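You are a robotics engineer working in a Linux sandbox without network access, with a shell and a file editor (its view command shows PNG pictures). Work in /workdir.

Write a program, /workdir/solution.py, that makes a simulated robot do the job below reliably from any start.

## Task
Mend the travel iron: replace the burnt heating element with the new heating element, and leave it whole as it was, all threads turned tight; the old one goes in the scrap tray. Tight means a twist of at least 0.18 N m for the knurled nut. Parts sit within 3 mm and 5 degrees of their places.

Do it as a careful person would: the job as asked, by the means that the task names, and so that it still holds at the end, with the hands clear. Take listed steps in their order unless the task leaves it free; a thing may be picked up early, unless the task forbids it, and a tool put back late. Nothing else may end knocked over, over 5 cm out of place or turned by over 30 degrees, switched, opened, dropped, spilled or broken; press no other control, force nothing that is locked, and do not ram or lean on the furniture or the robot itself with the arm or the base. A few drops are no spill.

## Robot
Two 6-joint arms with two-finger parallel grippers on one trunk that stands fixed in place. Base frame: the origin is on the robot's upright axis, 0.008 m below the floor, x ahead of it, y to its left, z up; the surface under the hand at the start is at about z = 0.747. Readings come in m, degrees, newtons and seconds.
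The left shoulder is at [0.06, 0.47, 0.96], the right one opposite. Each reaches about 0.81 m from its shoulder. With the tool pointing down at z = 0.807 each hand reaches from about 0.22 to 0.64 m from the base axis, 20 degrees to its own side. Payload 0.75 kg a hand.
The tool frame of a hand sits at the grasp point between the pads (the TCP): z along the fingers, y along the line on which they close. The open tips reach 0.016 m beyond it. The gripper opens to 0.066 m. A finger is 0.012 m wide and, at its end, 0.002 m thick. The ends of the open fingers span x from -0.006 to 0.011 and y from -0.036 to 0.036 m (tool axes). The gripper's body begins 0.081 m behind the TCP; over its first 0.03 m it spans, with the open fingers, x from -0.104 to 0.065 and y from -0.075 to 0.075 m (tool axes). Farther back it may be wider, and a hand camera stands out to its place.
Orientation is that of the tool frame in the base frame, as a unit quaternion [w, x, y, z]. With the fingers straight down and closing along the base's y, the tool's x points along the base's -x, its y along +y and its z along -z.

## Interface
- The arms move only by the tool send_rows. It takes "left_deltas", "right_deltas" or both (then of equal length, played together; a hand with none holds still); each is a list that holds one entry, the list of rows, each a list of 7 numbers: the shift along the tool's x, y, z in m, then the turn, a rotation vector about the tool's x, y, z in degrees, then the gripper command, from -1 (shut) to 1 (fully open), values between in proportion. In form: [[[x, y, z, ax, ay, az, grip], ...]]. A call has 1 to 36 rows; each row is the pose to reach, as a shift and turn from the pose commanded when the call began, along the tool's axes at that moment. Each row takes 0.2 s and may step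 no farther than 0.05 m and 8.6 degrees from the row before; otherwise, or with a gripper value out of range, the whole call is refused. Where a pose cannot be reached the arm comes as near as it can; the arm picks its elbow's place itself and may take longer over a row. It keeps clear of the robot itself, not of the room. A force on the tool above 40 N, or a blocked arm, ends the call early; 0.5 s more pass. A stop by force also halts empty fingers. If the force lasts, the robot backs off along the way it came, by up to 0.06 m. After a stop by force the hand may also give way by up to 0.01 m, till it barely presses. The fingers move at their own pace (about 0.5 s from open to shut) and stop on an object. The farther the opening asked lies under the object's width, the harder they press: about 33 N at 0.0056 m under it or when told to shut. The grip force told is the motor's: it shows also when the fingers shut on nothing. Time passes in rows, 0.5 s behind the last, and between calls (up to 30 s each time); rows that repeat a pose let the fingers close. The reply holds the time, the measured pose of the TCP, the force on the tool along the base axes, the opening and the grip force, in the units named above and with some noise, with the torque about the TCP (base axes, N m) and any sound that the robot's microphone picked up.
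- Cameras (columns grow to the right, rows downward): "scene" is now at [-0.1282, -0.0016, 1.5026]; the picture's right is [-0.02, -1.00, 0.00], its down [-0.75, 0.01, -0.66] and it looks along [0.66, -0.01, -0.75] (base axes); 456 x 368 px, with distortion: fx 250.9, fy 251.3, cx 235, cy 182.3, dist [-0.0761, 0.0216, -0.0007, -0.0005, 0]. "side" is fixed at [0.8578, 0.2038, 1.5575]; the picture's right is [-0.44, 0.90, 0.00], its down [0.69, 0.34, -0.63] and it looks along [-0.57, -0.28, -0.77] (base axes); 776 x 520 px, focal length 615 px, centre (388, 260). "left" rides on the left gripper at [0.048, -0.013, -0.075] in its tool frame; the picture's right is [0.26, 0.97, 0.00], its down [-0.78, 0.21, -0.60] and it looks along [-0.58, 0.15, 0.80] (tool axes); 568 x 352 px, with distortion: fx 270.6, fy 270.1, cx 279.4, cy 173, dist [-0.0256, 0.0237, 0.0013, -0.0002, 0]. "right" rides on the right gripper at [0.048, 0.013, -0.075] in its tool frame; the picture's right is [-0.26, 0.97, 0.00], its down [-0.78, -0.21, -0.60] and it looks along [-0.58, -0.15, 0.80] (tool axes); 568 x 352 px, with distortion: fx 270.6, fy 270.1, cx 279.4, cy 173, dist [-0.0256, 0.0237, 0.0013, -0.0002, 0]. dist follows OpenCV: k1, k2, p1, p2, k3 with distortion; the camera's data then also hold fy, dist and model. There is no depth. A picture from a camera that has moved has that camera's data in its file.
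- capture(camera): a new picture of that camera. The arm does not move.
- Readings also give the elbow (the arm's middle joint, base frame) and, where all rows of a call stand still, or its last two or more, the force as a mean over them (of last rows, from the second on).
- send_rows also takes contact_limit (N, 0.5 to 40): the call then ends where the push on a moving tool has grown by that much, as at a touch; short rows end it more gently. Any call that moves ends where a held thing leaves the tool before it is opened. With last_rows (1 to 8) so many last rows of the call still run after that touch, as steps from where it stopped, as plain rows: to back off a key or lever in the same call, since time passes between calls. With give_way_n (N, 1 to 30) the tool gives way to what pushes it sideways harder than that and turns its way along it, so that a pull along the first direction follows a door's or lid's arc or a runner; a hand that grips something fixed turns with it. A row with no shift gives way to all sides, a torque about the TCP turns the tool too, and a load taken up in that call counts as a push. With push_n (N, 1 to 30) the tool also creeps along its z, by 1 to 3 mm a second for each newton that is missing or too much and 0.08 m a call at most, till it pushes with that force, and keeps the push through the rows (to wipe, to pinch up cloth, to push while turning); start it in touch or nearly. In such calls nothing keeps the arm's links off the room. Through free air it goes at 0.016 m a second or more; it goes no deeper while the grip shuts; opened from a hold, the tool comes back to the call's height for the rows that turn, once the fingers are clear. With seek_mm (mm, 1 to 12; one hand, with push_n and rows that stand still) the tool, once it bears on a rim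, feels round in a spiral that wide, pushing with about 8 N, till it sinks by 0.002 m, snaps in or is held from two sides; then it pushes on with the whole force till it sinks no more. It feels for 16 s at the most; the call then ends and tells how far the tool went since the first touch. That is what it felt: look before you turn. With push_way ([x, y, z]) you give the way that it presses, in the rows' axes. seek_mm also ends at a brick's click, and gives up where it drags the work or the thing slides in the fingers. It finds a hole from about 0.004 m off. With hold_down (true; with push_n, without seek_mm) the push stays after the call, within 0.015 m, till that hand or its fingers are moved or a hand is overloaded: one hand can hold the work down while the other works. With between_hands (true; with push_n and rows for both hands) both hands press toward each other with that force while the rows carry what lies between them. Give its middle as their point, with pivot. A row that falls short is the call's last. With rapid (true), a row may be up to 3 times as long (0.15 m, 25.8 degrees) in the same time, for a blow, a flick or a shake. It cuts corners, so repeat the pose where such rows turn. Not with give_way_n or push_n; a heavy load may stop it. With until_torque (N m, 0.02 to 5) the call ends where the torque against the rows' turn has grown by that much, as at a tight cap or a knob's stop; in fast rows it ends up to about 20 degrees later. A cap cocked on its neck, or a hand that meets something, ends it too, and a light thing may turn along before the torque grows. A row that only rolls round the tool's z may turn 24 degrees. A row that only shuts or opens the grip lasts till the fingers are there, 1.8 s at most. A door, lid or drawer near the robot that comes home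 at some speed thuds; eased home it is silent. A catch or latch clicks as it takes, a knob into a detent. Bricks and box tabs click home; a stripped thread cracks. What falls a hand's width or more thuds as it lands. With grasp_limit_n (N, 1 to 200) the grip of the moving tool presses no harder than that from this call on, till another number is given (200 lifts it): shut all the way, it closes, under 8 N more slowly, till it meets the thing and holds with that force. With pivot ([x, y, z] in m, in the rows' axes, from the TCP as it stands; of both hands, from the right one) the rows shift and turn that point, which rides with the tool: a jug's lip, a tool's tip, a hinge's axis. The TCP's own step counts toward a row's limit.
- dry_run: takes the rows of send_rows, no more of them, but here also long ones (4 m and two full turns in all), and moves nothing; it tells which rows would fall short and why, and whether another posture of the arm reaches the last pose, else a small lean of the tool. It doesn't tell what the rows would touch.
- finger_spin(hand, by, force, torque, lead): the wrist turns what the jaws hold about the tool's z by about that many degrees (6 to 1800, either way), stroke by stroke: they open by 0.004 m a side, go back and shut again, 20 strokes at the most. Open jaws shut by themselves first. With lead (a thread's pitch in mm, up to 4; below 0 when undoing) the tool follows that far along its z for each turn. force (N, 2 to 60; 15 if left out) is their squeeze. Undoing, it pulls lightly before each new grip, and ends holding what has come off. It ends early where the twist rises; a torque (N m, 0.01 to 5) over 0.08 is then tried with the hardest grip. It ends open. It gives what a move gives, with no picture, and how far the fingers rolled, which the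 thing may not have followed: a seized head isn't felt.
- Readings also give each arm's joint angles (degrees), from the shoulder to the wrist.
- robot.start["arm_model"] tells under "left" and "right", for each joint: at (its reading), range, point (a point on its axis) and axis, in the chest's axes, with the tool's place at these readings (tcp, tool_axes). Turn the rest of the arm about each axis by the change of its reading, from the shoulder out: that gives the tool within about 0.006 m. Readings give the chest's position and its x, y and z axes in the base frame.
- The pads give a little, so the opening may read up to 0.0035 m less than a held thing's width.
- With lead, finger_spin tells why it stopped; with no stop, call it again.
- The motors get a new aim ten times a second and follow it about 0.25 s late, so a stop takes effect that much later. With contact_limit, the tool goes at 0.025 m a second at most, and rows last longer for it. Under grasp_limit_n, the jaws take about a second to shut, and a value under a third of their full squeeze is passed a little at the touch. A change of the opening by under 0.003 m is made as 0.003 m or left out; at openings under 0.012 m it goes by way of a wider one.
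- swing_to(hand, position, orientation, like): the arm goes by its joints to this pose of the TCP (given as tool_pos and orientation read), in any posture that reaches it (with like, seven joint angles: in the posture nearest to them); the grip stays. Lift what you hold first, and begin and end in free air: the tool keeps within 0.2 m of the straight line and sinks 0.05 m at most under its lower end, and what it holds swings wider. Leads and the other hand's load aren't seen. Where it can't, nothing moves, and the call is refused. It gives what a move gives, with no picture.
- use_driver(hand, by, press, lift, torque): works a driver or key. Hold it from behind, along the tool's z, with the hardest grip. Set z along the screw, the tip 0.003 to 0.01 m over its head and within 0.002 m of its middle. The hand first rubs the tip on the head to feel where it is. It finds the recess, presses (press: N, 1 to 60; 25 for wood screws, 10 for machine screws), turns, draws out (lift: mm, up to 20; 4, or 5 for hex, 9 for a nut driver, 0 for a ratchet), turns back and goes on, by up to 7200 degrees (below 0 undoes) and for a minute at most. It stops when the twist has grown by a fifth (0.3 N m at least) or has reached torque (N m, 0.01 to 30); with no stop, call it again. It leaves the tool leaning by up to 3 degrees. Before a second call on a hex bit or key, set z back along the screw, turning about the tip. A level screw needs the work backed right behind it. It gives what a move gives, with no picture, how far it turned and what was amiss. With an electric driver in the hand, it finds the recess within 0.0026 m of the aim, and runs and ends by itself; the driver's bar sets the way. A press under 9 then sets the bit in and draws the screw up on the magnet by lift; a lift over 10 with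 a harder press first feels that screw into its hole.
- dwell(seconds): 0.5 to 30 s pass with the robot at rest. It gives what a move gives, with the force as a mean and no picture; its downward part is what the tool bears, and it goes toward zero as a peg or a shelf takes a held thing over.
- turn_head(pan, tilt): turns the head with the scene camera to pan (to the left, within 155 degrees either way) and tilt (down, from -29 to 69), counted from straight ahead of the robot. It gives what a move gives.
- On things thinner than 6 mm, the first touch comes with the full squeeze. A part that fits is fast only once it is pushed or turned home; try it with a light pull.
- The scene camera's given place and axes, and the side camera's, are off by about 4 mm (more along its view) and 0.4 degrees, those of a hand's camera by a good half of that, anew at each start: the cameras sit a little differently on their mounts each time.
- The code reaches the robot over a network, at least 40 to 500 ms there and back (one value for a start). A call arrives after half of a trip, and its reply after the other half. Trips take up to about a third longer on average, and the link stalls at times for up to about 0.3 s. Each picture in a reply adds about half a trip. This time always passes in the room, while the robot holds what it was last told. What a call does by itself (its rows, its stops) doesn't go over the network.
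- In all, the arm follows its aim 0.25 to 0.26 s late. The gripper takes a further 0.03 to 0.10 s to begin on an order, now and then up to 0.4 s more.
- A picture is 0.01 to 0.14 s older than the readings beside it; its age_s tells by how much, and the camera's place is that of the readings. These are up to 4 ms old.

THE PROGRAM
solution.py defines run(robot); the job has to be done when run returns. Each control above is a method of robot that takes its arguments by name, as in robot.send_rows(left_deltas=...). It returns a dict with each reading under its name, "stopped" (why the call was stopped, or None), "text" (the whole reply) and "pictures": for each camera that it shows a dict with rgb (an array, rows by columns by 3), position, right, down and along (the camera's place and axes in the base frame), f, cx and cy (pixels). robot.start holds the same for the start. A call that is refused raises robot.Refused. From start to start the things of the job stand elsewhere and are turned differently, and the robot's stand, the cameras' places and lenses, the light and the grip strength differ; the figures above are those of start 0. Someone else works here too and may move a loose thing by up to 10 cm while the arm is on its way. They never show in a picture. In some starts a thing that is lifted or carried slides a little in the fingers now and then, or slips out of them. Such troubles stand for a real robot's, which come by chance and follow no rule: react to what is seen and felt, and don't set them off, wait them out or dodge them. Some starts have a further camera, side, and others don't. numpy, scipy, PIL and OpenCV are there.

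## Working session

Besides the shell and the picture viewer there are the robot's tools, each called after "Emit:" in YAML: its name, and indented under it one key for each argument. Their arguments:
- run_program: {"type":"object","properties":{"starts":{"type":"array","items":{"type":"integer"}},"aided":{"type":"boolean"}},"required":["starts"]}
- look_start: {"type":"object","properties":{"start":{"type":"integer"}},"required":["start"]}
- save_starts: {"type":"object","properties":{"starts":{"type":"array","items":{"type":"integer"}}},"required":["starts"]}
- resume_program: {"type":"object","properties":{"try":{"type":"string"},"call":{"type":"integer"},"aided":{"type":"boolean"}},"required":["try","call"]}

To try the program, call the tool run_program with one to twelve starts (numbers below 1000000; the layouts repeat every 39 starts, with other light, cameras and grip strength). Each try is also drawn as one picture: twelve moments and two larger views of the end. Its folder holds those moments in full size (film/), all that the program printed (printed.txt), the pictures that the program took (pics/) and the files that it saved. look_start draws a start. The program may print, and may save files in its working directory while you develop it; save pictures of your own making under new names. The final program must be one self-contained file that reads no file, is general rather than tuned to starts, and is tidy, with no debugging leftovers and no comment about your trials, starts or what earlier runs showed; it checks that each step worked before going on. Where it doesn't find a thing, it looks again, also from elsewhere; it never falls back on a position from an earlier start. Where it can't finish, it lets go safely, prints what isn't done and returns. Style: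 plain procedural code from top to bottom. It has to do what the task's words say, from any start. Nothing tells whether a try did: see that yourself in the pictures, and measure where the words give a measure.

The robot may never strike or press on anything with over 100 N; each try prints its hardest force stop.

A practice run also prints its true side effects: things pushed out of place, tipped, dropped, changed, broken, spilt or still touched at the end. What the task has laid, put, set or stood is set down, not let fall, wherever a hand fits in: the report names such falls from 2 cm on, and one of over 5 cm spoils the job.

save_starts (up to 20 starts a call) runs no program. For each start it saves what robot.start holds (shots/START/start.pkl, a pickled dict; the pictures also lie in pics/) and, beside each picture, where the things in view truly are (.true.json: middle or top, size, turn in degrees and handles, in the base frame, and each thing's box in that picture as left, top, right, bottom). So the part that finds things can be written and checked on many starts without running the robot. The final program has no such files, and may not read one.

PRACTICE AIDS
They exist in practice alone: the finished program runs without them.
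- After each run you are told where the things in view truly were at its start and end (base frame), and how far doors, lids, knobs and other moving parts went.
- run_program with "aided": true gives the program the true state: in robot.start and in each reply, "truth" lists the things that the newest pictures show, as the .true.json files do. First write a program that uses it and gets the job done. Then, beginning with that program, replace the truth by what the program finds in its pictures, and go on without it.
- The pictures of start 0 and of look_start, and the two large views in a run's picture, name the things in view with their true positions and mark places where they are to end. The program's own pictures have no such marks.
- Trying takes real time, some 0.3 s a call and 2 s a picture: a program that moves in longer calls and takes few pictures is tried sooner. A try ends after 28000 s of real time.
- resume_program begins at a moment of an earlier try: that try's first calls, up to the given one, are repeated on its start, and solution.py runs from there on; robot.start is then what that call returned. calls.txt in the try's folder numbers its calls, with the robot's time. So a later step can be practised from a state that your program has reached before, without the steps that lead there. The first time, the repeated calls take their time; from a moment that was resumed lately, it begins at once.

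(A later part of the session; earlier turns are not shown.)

```bash
cd /workdir && ls && wc -l src/*.py dev/*.py
```

```text
data
dev
pics
runs
shots
solution.py
src
start0
   99 src/a_geometry.py
   62 src/b_mesh.py
   66 src/c_models.py
  157 src/d_vision.py
  127 src/e_arms.py
   77 src/f_seeing.py
  118 src/g_planning.py
  288 src/h_handling.py
   12 dev/aided.py
   91 dev/base0.py
    5 dev/build.py
   27 dev/bundle.py
   28 dev/collect.py
   31 dev/fit1.py
   33 dev/lib.py
   10 dev/mont.py
   15 dev/pack.py
   58 dev/shape.py
   52 dev/trace.py
 1356 total
```

```bash
cd /workdir && cat src/a_geometry.py src/b_mesh.py src/c_models.py
```

```text
"""Mend the travel iron: swap its burnt heating element for the new one.

The iron is a stack on the three pins of its sole plate: element, hood, knurled
nut, handle. The arms' readings are too rough for these fits, so every part is
located by laying the contours of a model over the hand cameras' pictures.

Poses are 4 x 4 matrices in metres; angles are in degrees.
"""
from types import SimpleNamespace as Record

import cv2
import numpy as np
from scipy.optimize import least_squares
from scipy.spatial import cKDTree
from scipy.spatial.transform import Rotation

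UP = np.array([0.0, 0.0, 1.0])
HANDS = ("left", "right")
OTHER = {"left": "right", "right": "left"}


class Trouble(Exception):
    """A step could not be done."""


# ---------------------------------------------------------------- poses

def shift(x, y, z):
    pose = np.eye(4)
    pose[:3, 3] = x, y, z
    return pose


def turn(axis, angle):
    """A turn about the x, y or z axis."""
    i, j = {"x": (1, 2), "y": (2, 0), "z": (0, 1)}[axis]
    c, s = np.cos(np.radians(angle)), np.sin(np.radians(angle))
    pose = np.eye(4)
    pose[i, i], pose[i, j], pose[j, i], pose[j, j] = c, -s, s, c
    return pose


def to_pose(step):
    """The pose given by a shift and a rotation vector."""
    pose = shift(*step[:3])
    pose[:3, :3] = cv2.Rodrigues(np.radians(np.asarray(step[3:6], float)))[0]
    return pose


def to_step(pose):
    return np.r_[pose[:3, 3], Rotation.from_matrix(pose[:3, :3]).as_rotvec(degrees=True)]


def inverse(pose):
    return np.linalg.inv(pose)


def scaled(size):
    return np.diag([size, size, size, 1.0])


def apply(pose, points):
    return np.asarray(points) @ pose[:3, :3].T + pose[:3, 3]


def length(vectors):
    return np.linalg.norm(vectors, axis=-1)


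def wrap(angle):
    return (angle + 180) % 360 - 180


def bearing(vector):
    return np.degrees(np.arctan2(vector[1], vector[0]))


def yaw_of(pose):
    return bearing(pose[:2, 0])


def tilt_of(pose):
    return np.degrees(np.arccos(np.clip(pose[2, 2], -1, 1)))


def raised(pose, height):
    return shift(0, 0, height) @ pose


def gap(pose, goal):
    """Shift and turn from pose to goal, along the base axes."""
    return np.r_[goal[:3, 3] - pose[:3, 3], to_step(goal @ inverse(pose))[3:]]


def nudged(pose, step):
    """The pose after a shift, and a turn about its own origin, along the base axes."""
    return shift(*pose[:3, 3]) @ to_pose(step) @ shift(*-pose[:3, 3]) @ pose


# ---------------------------------------------------------------- models

def mesh(*solids):
    """Join solids, each (material, rings in mm[, rings that show as creases])."""
    points, faces, face_stuff, edges, sides, creased = [], [], [], [], [], []
    for stuff, rings, *creases in solids:
        rings = np.array(rings, float) / 1000
        m, n = rings.shape[:2]
        index = sum(map(len, points)) + np.arange(m * n).reshape(m, n)
        onward, ahead = np.roll(index, -1, 1), np.roll(rings, -1, 1)
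        points += [rings.reshape(-1, 3), rings[[0, -1]].mean(1)]
        hubs = np.repeat(index.max() + np.array([[1], [2]]), n, 1)
        for corners in ((index[:-1], onward[:-1], onward[1:]), (index[:-1], onward[1:], index[1:]),
                        (onward[0], index[0], hubs[0]), (index[-1], onward[-1], hubs[1])):
            faces.append(np.stack(corners, -1).reshape(-1, 3))
            face_stuff += [list(COLOURS).index(stuff)] * len(faces[-1])
        caps = np.cross(rings, ahead).sum(1, keepdims=True).repeat(n, 1)
        walls = np.cross(ahead[1:] - rings[:-1], rings[1:] - ahead[:-1])
        normals = np.concatenate([-caps[:1], walls, caps[-1:]])
        edges += [np.stack([index, onward], -1), np.stack([index[:-1], index[1:]], -1)]
        sides += [np.stack([normals[:-1], normals[1:]], 2), np.stack([walls, np.roll(walls, 1, 1)], 2)]
        creased += [np.repeat(np.isin(np.arange(m), creases), n), np.zeros((m - 1) * n, bool)]
    return Record(points=np.vstack(points), faces=np.vstack(faces), stuff=np.array(face_stuff),
                  edges=np.vstack([e.reshape(-1, 2) for e in edges]), creased=np.concatenate(creased),
                  sides=np.vstack([s.reshape(-1, 2, 3) for s in sides]))


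def lathe(x, y, profile, corners=20):
    """Rings about an upright axis, from (radius, z) pairs."""
    a = np.arange(corners) * 2 * np.pi / corners
    return np.array([np.c_[x + r * np.cos(a), y + r * np.sin(a), np.full(corners, z)] for r, z in profile])


def rounded_box(x0, x1, y0, y1, radius, z, corners=4):
    a = np.linspace(0, np.pi / 2, corners)
    hubs = [(x1 - radius, y1 - radius), (x0 + radius, y1 - radius),
            (x0 + radius, y0 + radius), (x1 - radius, y0 + radius)]
    return np.vstack([np.c_[x + radius * np.cos(a + i * np.pi / 2), y + radius * np.sin(a + i * np.pi / 2),
                            np.full(corners, z)] for i, (x, y) in enumerate(hubs)])


def flank(heel, nose, half, z, belly, power, waist, tip, corner):
    """The right half of a flat-iron outline, from the heel to the nose."""
    rear, front = np.linspace(heel + corner, belly, 4)[:-1], np.linspace(belly, nose, 14)
    rear_half = half * (1 - waist * ((belly - rear) / (belly - heel)) ** 2)
    front_half = half - (half - tip) * ((front - belly) / (nose - belly)) ** power
    x = np.r_[heel, rear, front]
    return np.c_[x, -np.r_[rear_half[0] - corner, rear_half, front_half], np.full(len(x), z)]


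def outline(*shape):
    side = flank(*shape)
    return np.vstack([side, side[::-1] * [1, -1, 1]])


def tube(path, radius):
    along = np.gradient(path, axis=0)
    across = np.cross(UP, along / length(along)[:, None])
    a = np.arange(10)[:, None] * np.pi / 5
    return [p + radius * (np.cos(a) * side + np.sin(a) * UP) for p, side in zip(path, across)]


# Tint of each material against the table (see tint): mean and spread.
COLOURS = {
    "table": ((0, 0, 0), (0.5, 0.06, 0.08)),
    "teal": ((0.2, -0.3, 0.05), (0.5, 0.08, 0.08)),
    "steel": ((0.45, 0.15, 0.12), (0.5, 0.07, 0.1)),
    "brass": ((0, 0.45, -0.9), (0.6, 0.15, 0.3)),
    "cream": ((0.55, 0.17, 0.0), (0.4, 0.05, 0.1)),
    "copper": ((0.1, 0.65, -0.35), (0.6, 0.2, 0.2)),
    "soot": ((-0.9, 0.3, 0.1), (0.3, 0.15, 0.15)),
    "black": ((-1.3, 0.1, 0.1), (0.3, 0.2, 0.2)),
    "hole": ((-0.6, 0.1, 0.1), (0.4, 0.4, 0.4)),
}
REAR_PIN, FRONT_PIN = -43.4, 52.5


def iron_outline(heel, nose, half, z):
    return outline(heel, nose, half, z, heel + 0.228 * (nose - heel), 2.73, 0.129, 3.2, 6.3)


def holes(z, outer, middle):
    return [("hole", lathe(x, 0, [(r, z), (r, z + 0.05)], 14))
            for x, r in ((REAR_PIN, outer), (0, middle), (FRONT_PIN, outer))]


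def element_model(metal, ceramic):
    plate = [outline(-57.8, 81.9, 29.5, z, -28.5, 2.57, 0.089, 3.5, 2.6) for z in (12.1, 15.6)]
    rim = tube(outline(-47.6, 72.2, 24.2, 19.4, -21.4, 2.4, 0.063, 5, 0)[1:-1], 4.1)
    blocks = [(ceramic, [rounded_box(-57.3, -46.6, y - 6.4, y + 6.4, 0.5, z, 2) for z in (15.6, 24.4)], 1)
              for y in (-19.1, 19.1)]
    contacts = [("brass", lathe(-51.9, y, [(2.1, 24.4), (2.1, 25.5)], 10)) for y in (-19.1, 19.1)]
    return mesh((metal, plate), (metal, rim), *blocks, *contacts, *holes(15.6, 4.6, 3.8))


def finger_model(side):
    wedge = np.array([[(28.4, 7.3, -65.6), (28.4, 28.5, -65.6), (-28.1, 28.5, -65.6), (-28.1, 7.3, -65.6)],
                      [(9.4, 0.1, 16), (9.4, 2.1, 16), (-0.4, 2.1, 16), (-0.4, 0.1, 16)]])
    hub = lathe(-44, 0, [(20, 9), (20, 45)], 12)[..., [1, 2, 0]]
    return mesh(*[("black", (rings * [1, side, 1])[:, ::side]) for rings in (wedge, hub)])


# All parts share one frame, in which they sit assembled: origin under the stud, x to the nose, z up.
MODELS = {
    "sole": mesh(("steel", [iron_outline(-72.8, 106.8, 44.8, 0), iron_outline(-73, 107, 45, 10.5),
                            iron_outline(-71.5, 105.5, 43.5, 12)], 1),
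                 ("steel", lathe(0, 0, [(3.05, 11), (3.05, 55.5), (2, 57)], 12), 2),
                 *[("steel", lathe(x, 0, [(4.1, 11), (4.1, 54.1), (2.3, 55.9)], 12), 2)
                   for x in (REAR_PIN, FRONT_PIN)]),
    "burnt element": element_model("soot", "soot"),
    "new element": element_model("copper", "cream"),
    "hood": mesh(("teal", [iron_outline(-71.5, 105.5, 43.5, 12.1), iron_outline(-70.6, 102.5, 41.6, 28.1),
                           iron_outline(-69.7, 96.1, 40.6, 30)]),
                 ("steel", [rounded_box(-60.6 + c, 69.8 - c, c - 16, 16 - c, 14.2 - c, z, 6)
                            for c, z in ((0, 40.1), (0, 40.8), (0.9, 41.7))]),
                 ("black", [rounded_box(-67.2, -62.6, -19.7, 19.7, 1, z, 2) for z in (30, 45.7)]),
                 *holes(41.7, 4.7, 4.1)),
    "nut": mesh(("brass", lathe(0, 0, [(12, 42), (13, 43), (13, 54), (12, 55)], 28)),
                ("hole", lathe(0, 0, [(4.2, 55), (4.2, 55.05)], 14))),
    "handle": mesh(("cream", lathe(0, 94.1, [(7.8, -64), (11.1, -60.3), (12.1, -32), (12.5, 0), (12.1, 32),
                                             (11.1, 60.3), (7.8, 64)])[..., [2, 0, 1]] + [4.5, 0, 0]),
                   *[("cream", lathe(x, 0, [(11.4, 42.4), (11.4, 57), (10.3, 58), (10.3, 88)]))
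                     for x in (REAR_PIN, FRONT_PIN)]),
}
MIDDLES = {name: (model.points.min(0) + model.points.max(0)) / 2 for name, model in MODELS.items()}
FINGERS = {side: finger_model(side) for side in (1, -1)}
```

```bash
cd /workdir && cat src/d_vision.py src/e_arms.py src/f_seeing.py
```

```text
# ---------------------------------------------------------------- pictures

def make_view(picture):
    """A picture with its camera's pose (as read) and lens."""
    pose = shift(*picture["position"])
    axes = np.array([picture["right"], picture["down"], picture["along"]], float).T
    pose[:3, :3] = Rotation.from_matrix(axes).as_matrix()
    rgb = np.asarray(picture["rgb"], np.float32)
    lens = np.array([[picture["f"], 0, picture["cx"]], [0, picture.get("fy", picture["f"]), picture["cy"]], [0, 0, 1]])
    return Record(pose=pose, rgb=cv2.GaussianBlur(rgb, (0, 0), 0.6), lens=lens,
                  dist=np.array(picture.get("dist", np.zeros(5)), float))


def to_pixels(view, points):
    """Project points that are given in the camera's frame."""
    x, y = (points[..., i] / np.maximum(points[..., 2], 0.005) for i in (0, 1))
    k1, k2, p1, p2, k3 = view.dist
    rr = np.minimum(x * x + y * y, 3)
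    gain = 1 + rr * (k1 + rr * (k2 + rr * k3))
    bent = np.stack([x * gain + 2 * p1 * x * y + p2 * (rr + 2 * x * x),
                     y * gain + p1 * (rr + 2 * y * y) + 2 * p2 * x * y], -1)
    return bent * view.lens.diagonal()[:2] + view.lens[:2, 2] - 0.5


def on_level(view, camera, pixels, height):
    """Where the rays through these pixels meet a level plane."""
    flat = cv2.undistortPoints(np.array(pixels, float).reshape(-1, 1, 2) + 0.5, view.lens, view.dist)[:, 0]
    rays = np.c_[flat, np.ones(len(flat))] @ camera[:3, :3].T
    return camera[:3, 3] + rays * ((height - camera[2, 3]) / np.minimum(rays[:, 2:], -1e-3))


def in_picture(view, pixels, margin=3):
    return ((pixels > margin) & (pixels < np.array(view.rgb.shape[1::-1]) - 1 - margin)).all(-1)


def tint(rgb):
    """Log brightness, redness and blueness: their differences don't depend on the light's colour."""
    r, g, b = np.moveaxis(np.log(rgb + 8), -1, 0)
    return np.stack([(r + g + b) / 3, r - g, b - g], -1)


def cast_rays(rays, corners, stuff):
    """Depth and material of the nearest triangle along each ray (x/z, y/z)."""
    flat = corners[..., :2] / corners[..., 2:]
    a, b = flat[:, 1] - flat[:, 0], flat[:, 2] - flat[:, 0]
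    area = a[:, 0] * b[:, 1] - a[:, 1] * b[:, 0]
    front = np.flatnonzero(area < -1e-12)
    low, high = flat[front].min(1).astype(np.float32).T, flat[front].max(1).astype(np.float32).T
    x, y = rays.astype(np.float32).T[..., None]
    ray, face = np.nonzero((x >= low[0]) & (x <= high[0]) & (y >= low[1]) & (y <= high[1]))
    face = front[face]
    d = rays[ray] - flat[face, 0]
    u = (d[:, 0] * b[face, 1] - d[:, 1] * b[face, 0]) / area[face]
    v = (a[face, 0] * d[:, 1] - a[face, 1] * d[:, 0]) / area[face]
    shares = np.c_[1 - u - v, u, v]
    nearness = (shares / corners[face, :, 2]).sum(1)
    order = np.argsort(nearness)
    order = order[shares[order].min(1) >= 0]
    depth, seen = np.full(len(rays), 9.0), np.zeros(len(rays), int)
    depth[ray[order]], seen[ray[order]] = 1 / nearness[order], stuff[face[order]]
    return depth, seen


def contours(view, bodies):
    """Sample the visible contours of bodies, given as (model, pose in the camera's frame)."""
    clouds = [apply(pose, model.points) for model, pose in bodies]
    starts = np.cumsum([0] + [len(c) for c in clouds])
    points, ends = np.vstack(clouds), []
    for (model, pose), start in zip(bodies, starts):
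        sight = inverse(pose)[:3, 3] - model.points[model.edges].mean(1)
        facing = np.einsum("esk,ek->es", model.sides, sight) > 0
        ends.append(model.edges[(facing.sum(1) == 1) | (model.creased & facing.any(1))] + start)
    ends = np.vstack(ends)
    ends = ends[(points[ends, 2] > 0.01).all(1)]
    span = length(np.diff(to_pixels(view, points[ends]), axis=1)[:, 0]).clip(1e-6, 600) / 5
    counts = np.ceil(span).astype(int)
    edge = np.repeat(np.arange(len(ends)), counts)
    share = ((np.arange(len(edge)) - (np.cumsum(counts) - counts)[edge] + 0.5) / counts[edge])[:, None]
    a, b = points[ends[edge, 0]], points[ends[edge, 1]]
    spot = a + share * (b - a)
    keep = np.flatnonzero(in_picture(view, to_pixels(view, spot)) & (span[edge] > 0.05))
    spot, onward = spot[keep], (spot + 0.01 * (b - a))[keep]
    pixel = to_pixels(view, spot)
    normal = (to_pixels(view, onward) - pixel)[:, ::-1] * [1, -1]
    normal /= length(normal)[:, None] + 1e-12
    corners = np.vstack([cloud[model.faces] for cloud, (model, _) in zip(clouds, bodies)])
    stuff = np.concatenate([model.stuff for model, _ in bodies])
    ahead = (corners[..., 2] > 0.003).all(1)
    rays = spot[:, :2] / spot[:, 2:]
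    depth, seen = cast_rays(np.vstack([rays - 0.001 * normal, rays + 0.001 * normal]), corners[ahead], stuff[ahead])
    shown = depth.reshape(2, -1).max(0) > spot[:, 2] - 0.0006
    keep = keep[shown]
    return Record(ends=ends[edge[keep]], share=share[keep], weight=(span / counts)[edge[keep]], pixel=pixel[shown],
                  normal=normal[shown], stuff=seen.reshape(2, -1).T[shown],
                  body=np.searchsorted(starts, ends[edge[keep], 0], "right") - 1)


def find_edges(view, samples, reach):
    """Offsets of the picture's edges across each sample, and how well each fits the two materials."""
    steps = np.arange(-reach - 3, reach + 4)
    tangent = samples.normal[:, ::-1] * [1, -1]
    line = samples.pixel[:, None] + steps[:, None] * samples.normal[:, None]
    profile = np.mean([cv2.remap(view.rgb, (line + side * tangent[:, None]).astype(np.float32), None,
                                 cv2.INTER_LINEAR, borderMode=cv2.BORDER_REPLICATE) for side in (-1.2, 0, 1.2)], 0)
    change = profile[:, 2:] - profile[:, :-2]
    slope = length(change - 0.6 * change.mean(-1, keepdims=True))
    before, here, after = slope[:, 1:-3], slope[:, 2:-2], slope[:, 3:-1]
    peak = (here > before) & (here >= after)
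    offset = steps[3:-3] + np.where(peak, 0.5 * (before - after) / np.minimum(before - 2 * here + after, -1e-6), 0)
    tints = tint(profile)
    mean, spread = (np.array(column) for column in zip(*COLOURS.values()))
    expected = mean[samples.stuff[:, 1]] - mean[samples.stuff[:, 0]]
    variance = (spread[samples.stuff] ** 2).sum(1)
    step = tints[:, 5:-1] - tints[:, 1:-5]
    distinct = np.sqrt((expected ** 2 / variance).sum(1))[:, None]
    agreement = np.einsum("sjk,sk->sj", step, expected / variance) / (distinct + 1e-6)
    likeness = 1 / (1 + np.exp(np.clip(-4 * np.minimum(distinct, 1.5) * (agreement - 0.15 * distinct), -30, 30)))
    contrast = here / (0.035 * profile[:, 3:-3].mean(-1) + 2.5)
    return offset, peak * likeness * contrast ** 2 / (1 + contrast ** 2)


def sample_pixels(view, bodies, samples):
    points = np.vstack([apply(pose, model.points) for model, pose in bodies])
    a, b = points[samples.ends[:, 0]], points[samples.ends[:, 1]]
    return to_pixels(view, a + samples.share * (b - a))


def align(views, arrange, x, blurs):
    """Fit unknowns x, counted in their own standard deviations, to the edges in the views.

    arrange(x) gives the bodies for each view. blurs are the expected errors in
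    pixels, round by round. Gives x, its information matrix and, for each view,
    the samples with how well each one lies on an edge.
    """
    unit = np.eye(len(x))
    for blur in blurs:
        scenes, varied = arrange(x), [arrange(x + 0.01 * d) for d in unit]
        found = []
        for i, view in enumerate(views):
            s = contours(view, scenes[i])
            s.offset, s.fit = find_edges(view, s, int(3 * blur + 2))
            s.slope = np.stack([((sample_pixels(view, v[i], s) - s.pixel) * s.normal).sum(1) * 100 for v in varied], 1)
            found.append(s)
        step = np.zeros(len(x))
        for width in np.linspace(blur, 0.7 * blur, 6):
            information, pull = unit.copy(), -x
            for s in found:
                near = s.fit * np.exp(-0.5 * ((s.offset - (s.slope @ step)[:, None]) / width) ** 2)
                s.support = near.sum(1) / (near.sum(1) + 0.15)
                trust = s.weight * s.support / (1 + width ** 2)
                information += s.slope.T @ (s.slope * trust[:, None])
                pull = pull + s.slope.T @ (trust * (near * s.offset).sum(1) / (near.sum(1) + 1e-9))
            step = np.linalg.solve(information, pull)
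        x = x + step
    return x, information, found


# ---------------------------------------------------------------- arms

SHOULDER = np.array([0.06, -0.47, 0.96])
UPPER_ARM, ELBOW_SET, FOREARM, WRIST = 0.30585, 11.227, 0.3, 0.1997
MIRROR = {"left": np.diag([1.0, -1, 1, 1]), "right": np.eye(4)}
STIFFNESS = np.array([0.75, 4.6, 4.0, 1.3, 2.5, 0.18])  # N m per degree
WIDEST = 0.066


def tool_at(hand, joints):
    """Forward kinematics."""
    pose = (shift(*SHOULDER) @ turn("z", joints[0]) @ turn("y", joints[1] + ELBOW_SET) @ shift(0, 0, UPPER_ARM)
            @ turn("y", joints[2] - ELBOW_SET) @ shift(0, 0, FOREARM)
            @ turn("z", joints[3]) @ turn("y", joints[4]) @ turn("z", joints[5]) @ shift(0, 0, WRIST))
    return MIRROR[hand] @ pose @ MIRROR[hand]


def joints_for(hand, pose):
    """Inverse kinematics, elbow up. Out of reach, the arm is stretched."""
    pose = MIRROR[hand] @ pose @ MIRROR[hand]
    wrist = pose[:3, 3] - WRIST * pose[:3, 2] - SHOULDER
    span = length(wrist)
    slope = bearing([wrist[2], length(wrist[:2])])
    upper, fore = (np.degrees(np.arccos(np.clip((a * a + span * span - b * b) / (2 * a * span), -1, 1)))
                   for a, b in ((UPPER_ARM, FOREARM), (FOREARM, UPPER_ARM)))
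    rest = turn("y", -slope - fore) @ turn("z", -bearing(wrist)) @ pose
    return np.array([bearing(wrist), slope - upper - ELBOW_SET, upper + fore + ELBOW_SET,
                     bearing(rest[:2, 2]), tilt_of(rest), bearing(rest[2, :2] * [-1, 1])])


def note(arm, reply):
    """Keep the arm's readings from a reply."""
    pose = shift(*reply[arm.hand + "_tool_pos"])
    pose[:3, :3] = Rotation.from_quat(np.roll(reply[arm.hand + "_orientation"], -1)).as_matrix()
    arm.joints = joints_for(arm.hand, pose)
    arm.opening = reply[arm.hand + "_opening"]
    arm.force, arm.moment = np.array(reply[arm.hand + "_force"]), np.array(reply[arm.hand + "_moment"])
    arm.heard = reply.get("heard") or ""


def where(arm):
    return tool_at(arm.hand, arm.joints + arm.offsets)


def droop(joints):
    """How far each joint sags under its aim, and how far friction makes it trail."""
    reach = np.sin(np.radians([joints[1] + ELBOW_SET, joints[1] + joints[2]])) @ [UPPER_ARM, FOREARM]
    return np.array([0, 2.3 * reach, 0.45, 0, 0, 0]), np.array([0.08, 1.6 * reach, 0.3, 0.2, 0.2, 0.2])


def rest_here(arm):
    """Aim the arm at where it stands, so that its aim is known again."""
    arm.goal, arm.slack, arm.push = arm.joints, np.zeros(6), 0
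    arm.aim = arm.goal - droop(arm.goal)[0]
    pose = tool_at(arm.hand, arm.aim)
    note(arm, arm.robot.swing_to(hand=arm.hand, position=pose[:3, 3].tolist(), like=np.insert(arm.aim, 2, 0).tolist(),
                                 orientation=np.roll(Rotation.from_matrix(pose[:3, :3]).as_quat(), 1).tolist()))


def send(arm, steps, **options):
    """Send rows with the present grip. Tells why the call was stopped, if it was."""
    rows = [[*map(float, step), float(np.clip(2 * arm.grip / WIDEST - 1, -1, 1))] for step in steps]
    reply = arm.robot.send_rows(**{arm.hand + "_deltas": [rows]}, **options)
    note(arm, reply)
    return reply["stopped"]


def play(arm, aims):
    for first in range(0, len(aims), 28):
        origin, batch = inverse(tool_at(arm.hand, arm.aim)), aims[first:first + 28]
        stopped = send(arm, [to_step(origin @ tool_at(arm.hand, aim)) for aim in batch])
        arm.aim = batch[-1]
        if stopped:
            rest_here(arm)
            raise Trouble(f"the {arm.hand} arm was stopped: {stopped}")


def between(hand, start, end, shares):
    """Poses on a straight line, along which the wrist turns as its joints allow."""
    a, b = joints_for(hand, start), joints_for(hand, end)
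    poses = [tool_at(hand, a + share * (b - a)) for share in shares]
    for pose, share in zip(poses, shares):
        pose[:3, 3] = start[:3, 3] + share * (end[:3, 3] - start[:3, 3])
    return poses


def glide(arm, *poses, pace=0.025, push=0):
    """Move straight through the poses, leading the joints by their sag and friction.

    The last pose is leant on with push newtons, downward.
    """
    path, start = [], tool_at(arm.hand, arm.goal + arm.offsets)
    for end in poses:
        change = joints_for(arm.hand, end) - joints_for(arm.hand, start)
        turning = np.abs(change[[0, 3, 5]]).sum() + abs(change[[1, 2, 4]].sum())
        count = int(max(length(gap(start, end)[:3]) / pace, turning / 4.5, abs(push - arm.push) / 4)) + 1
        even = np.arange(1, count + 1) / count
        path += between(arm.hand, start, end, even * even * (3 - 2 * even))
        start = end
    aims = []
    for pose, force in zip(path, np.linspace(arm.push, push, len(path) + 1)[1:]):
        joints = joints_for(arm.hand, pose) - arm.offsets
        sag, trail = droop(joints)
        arm.goal, arm.slack = joints, np.clip(arm.slack + 6 * (joints - arm.goal), -trail, trail)
        heights = np.array([tool_at(arm.hand, joints + nudge)[2, 3] for nudge in np.eye(7, 6)])
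        aims.append(joints - sag + arm.slack - force * np.degrees(heights[:6] - heights[6]) / STIFFNESS)
    arm.push = push
    play(arm, aims + aims[-1:])


def home_in(arm, pose, within):
    """Come down to the pose again and again till the readings agree. Gives the trim that this took."""
    trim = np.zeros(6)
    for attempt in range(8):
        glide(arm, raised(nudged(pose, trim), 0.012), nudged(pose, trim), pace=0.008)
        miss = gap(where(arm), pose)
        if length(miss[:2]) < within and abs(miss[2]) < 0.002:
            break
        trim += miss / (1.2 + 0.4 * attempt)
    return trim


def set_grip(arm, opening, **options):
    arm.grip = opening
    send(arm, np.zeros((3, 6)), **options)


# ---------------------------------------------------------------- seeing

# How far off a guess may be: shift and turn along the base axes.
LEVEL = np.array([0.008, 0.008, 0.003, 0.7, 0.7, 6])
LOOSE = np.array([0.008, 0.008, 0.008, 6, 6, 6])
KNOWN = np.array([0.001, 0.001, 0.0005, 0.2, 0.2, 1])
WIDE, CLOSE = (10, 6, 4, 2, 1.5, 1), (4, 2, 1.5, 1)
CONVINCING = 0.45


def middle_of(cell, name, pose=None):
    return apply(cell.poses[name] if pose is None else pose, MIDDLES[name] * cell.size)


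def fingers_seen(mount, opening):
    return [(FINGERS[side], inverse(mount) @ shift(0, side * opening / 2, 0)) for side in (1, -1)]


def hand_view(arm):
    """A new picture from the hand, with the camera's pose corrected."""
    view = make_view(arm.robot.capture(camera=arm.hand)["pictures"][arm.hand])
    arm.joints = joints_for(arm.hand, view.pose @ inverse(arm.stated_mount))
    view.pose, view.blinds = where(arm) @ arm.mount, fingers_seen(arm.mount, arm.opening)
    return view


def fit(cell, view, poses, spread, blurs):
    """Fit parts, by name and guessed pose, as one body. Gives their poses and the share of contour found."""
    middle = shift(*np.mean([middle_of(cell, *part) for part in poses.items()], 0))
    to_camera, sized = inverse(view.pose), scaled(cell.size)

    def placed(x):
        change = middle @ to_pose(x * spread) @ inverse(middle)
        return {name: change @ pose for name, pose in poses.items()}

    def arrange(x):
        return [[(MODELS[name], to_camera @ pose @ sized) for name, pose in placed(x).items()] + view.blinds]

    x, _, (samples,) = align([view], arrange, np.zeros(6), blurs)
    weight = samples.weight * (samples.body < len(poses))
    return placed(x), weight @ samples.support / (weight.sum() + 3)


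def fit_mount(arm, views):
    """Find how the camera truly sits on the hand, from the outlines of the open fingers."""
    def mount(x):
        return arm.stated_mount @ to_pose(x * [0.002, 0.002, 0.003, 0.25, 0.25, 0.25])

    x, _, _ = align(views, lambda x: [fingers_seen(mount(x), WIDEST)] * len(views), np.zeros(6), WIDE)
    arm.mount = mount(x)


def fit_offsets(cell, sightings):
    """Find the joints' offsets and the iron's size and place from sightings: (arm, joints, pose in the camera)."""
    middle, guess = shift(0, 0, 0.04), cell.poses["sole"]
    guess = shift(*guess[:2, 3], cell.table) @ turn("z", yaw_of(guess))

    def unpack(x):
        offsets = dict(zip(HANDS, x[:12].reshape(2, 6) * [1, 0.5, 0.7, 2, 2, 2.5]))
        return offsets, 1 + 0.06 * x[12], nudged(guess, [*x[13:16] * 0.015, 0, 0, x[16] * 10])

    def misses(x):
        offsets, growth, iron = unpack(x)
        return np.array([gap(iron @ middle, tool_at(arm.hand, joints + offsets[arm.hand]) @ arm.mount
                             @ scaled(growth) @ seen @ scaled(1 / growth) @ middle)
                         for arm, joints, seen in sightings]) / [0.0005, 0.0005, 0.0006, 0.25, 0.25, 0.25]

    x = least_squares(lambda x: np.r_[misses(x).ravel(), x], np.zeros(17), loss="soft_l1", f_scale=2).x
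    if np.abs(misses(x)).max() > 10:
        raise Trouble("the views of the iron disagree")
    offsets, growth, iron = unpack(x)
    for arm in cell.arms:
        arm.offsets = offsets[arm.hand]
    cell.size, cell.table = cell.size * growth, iron[2, 3]
    cell.poses.update({name: iron for name in cell.stack})
```

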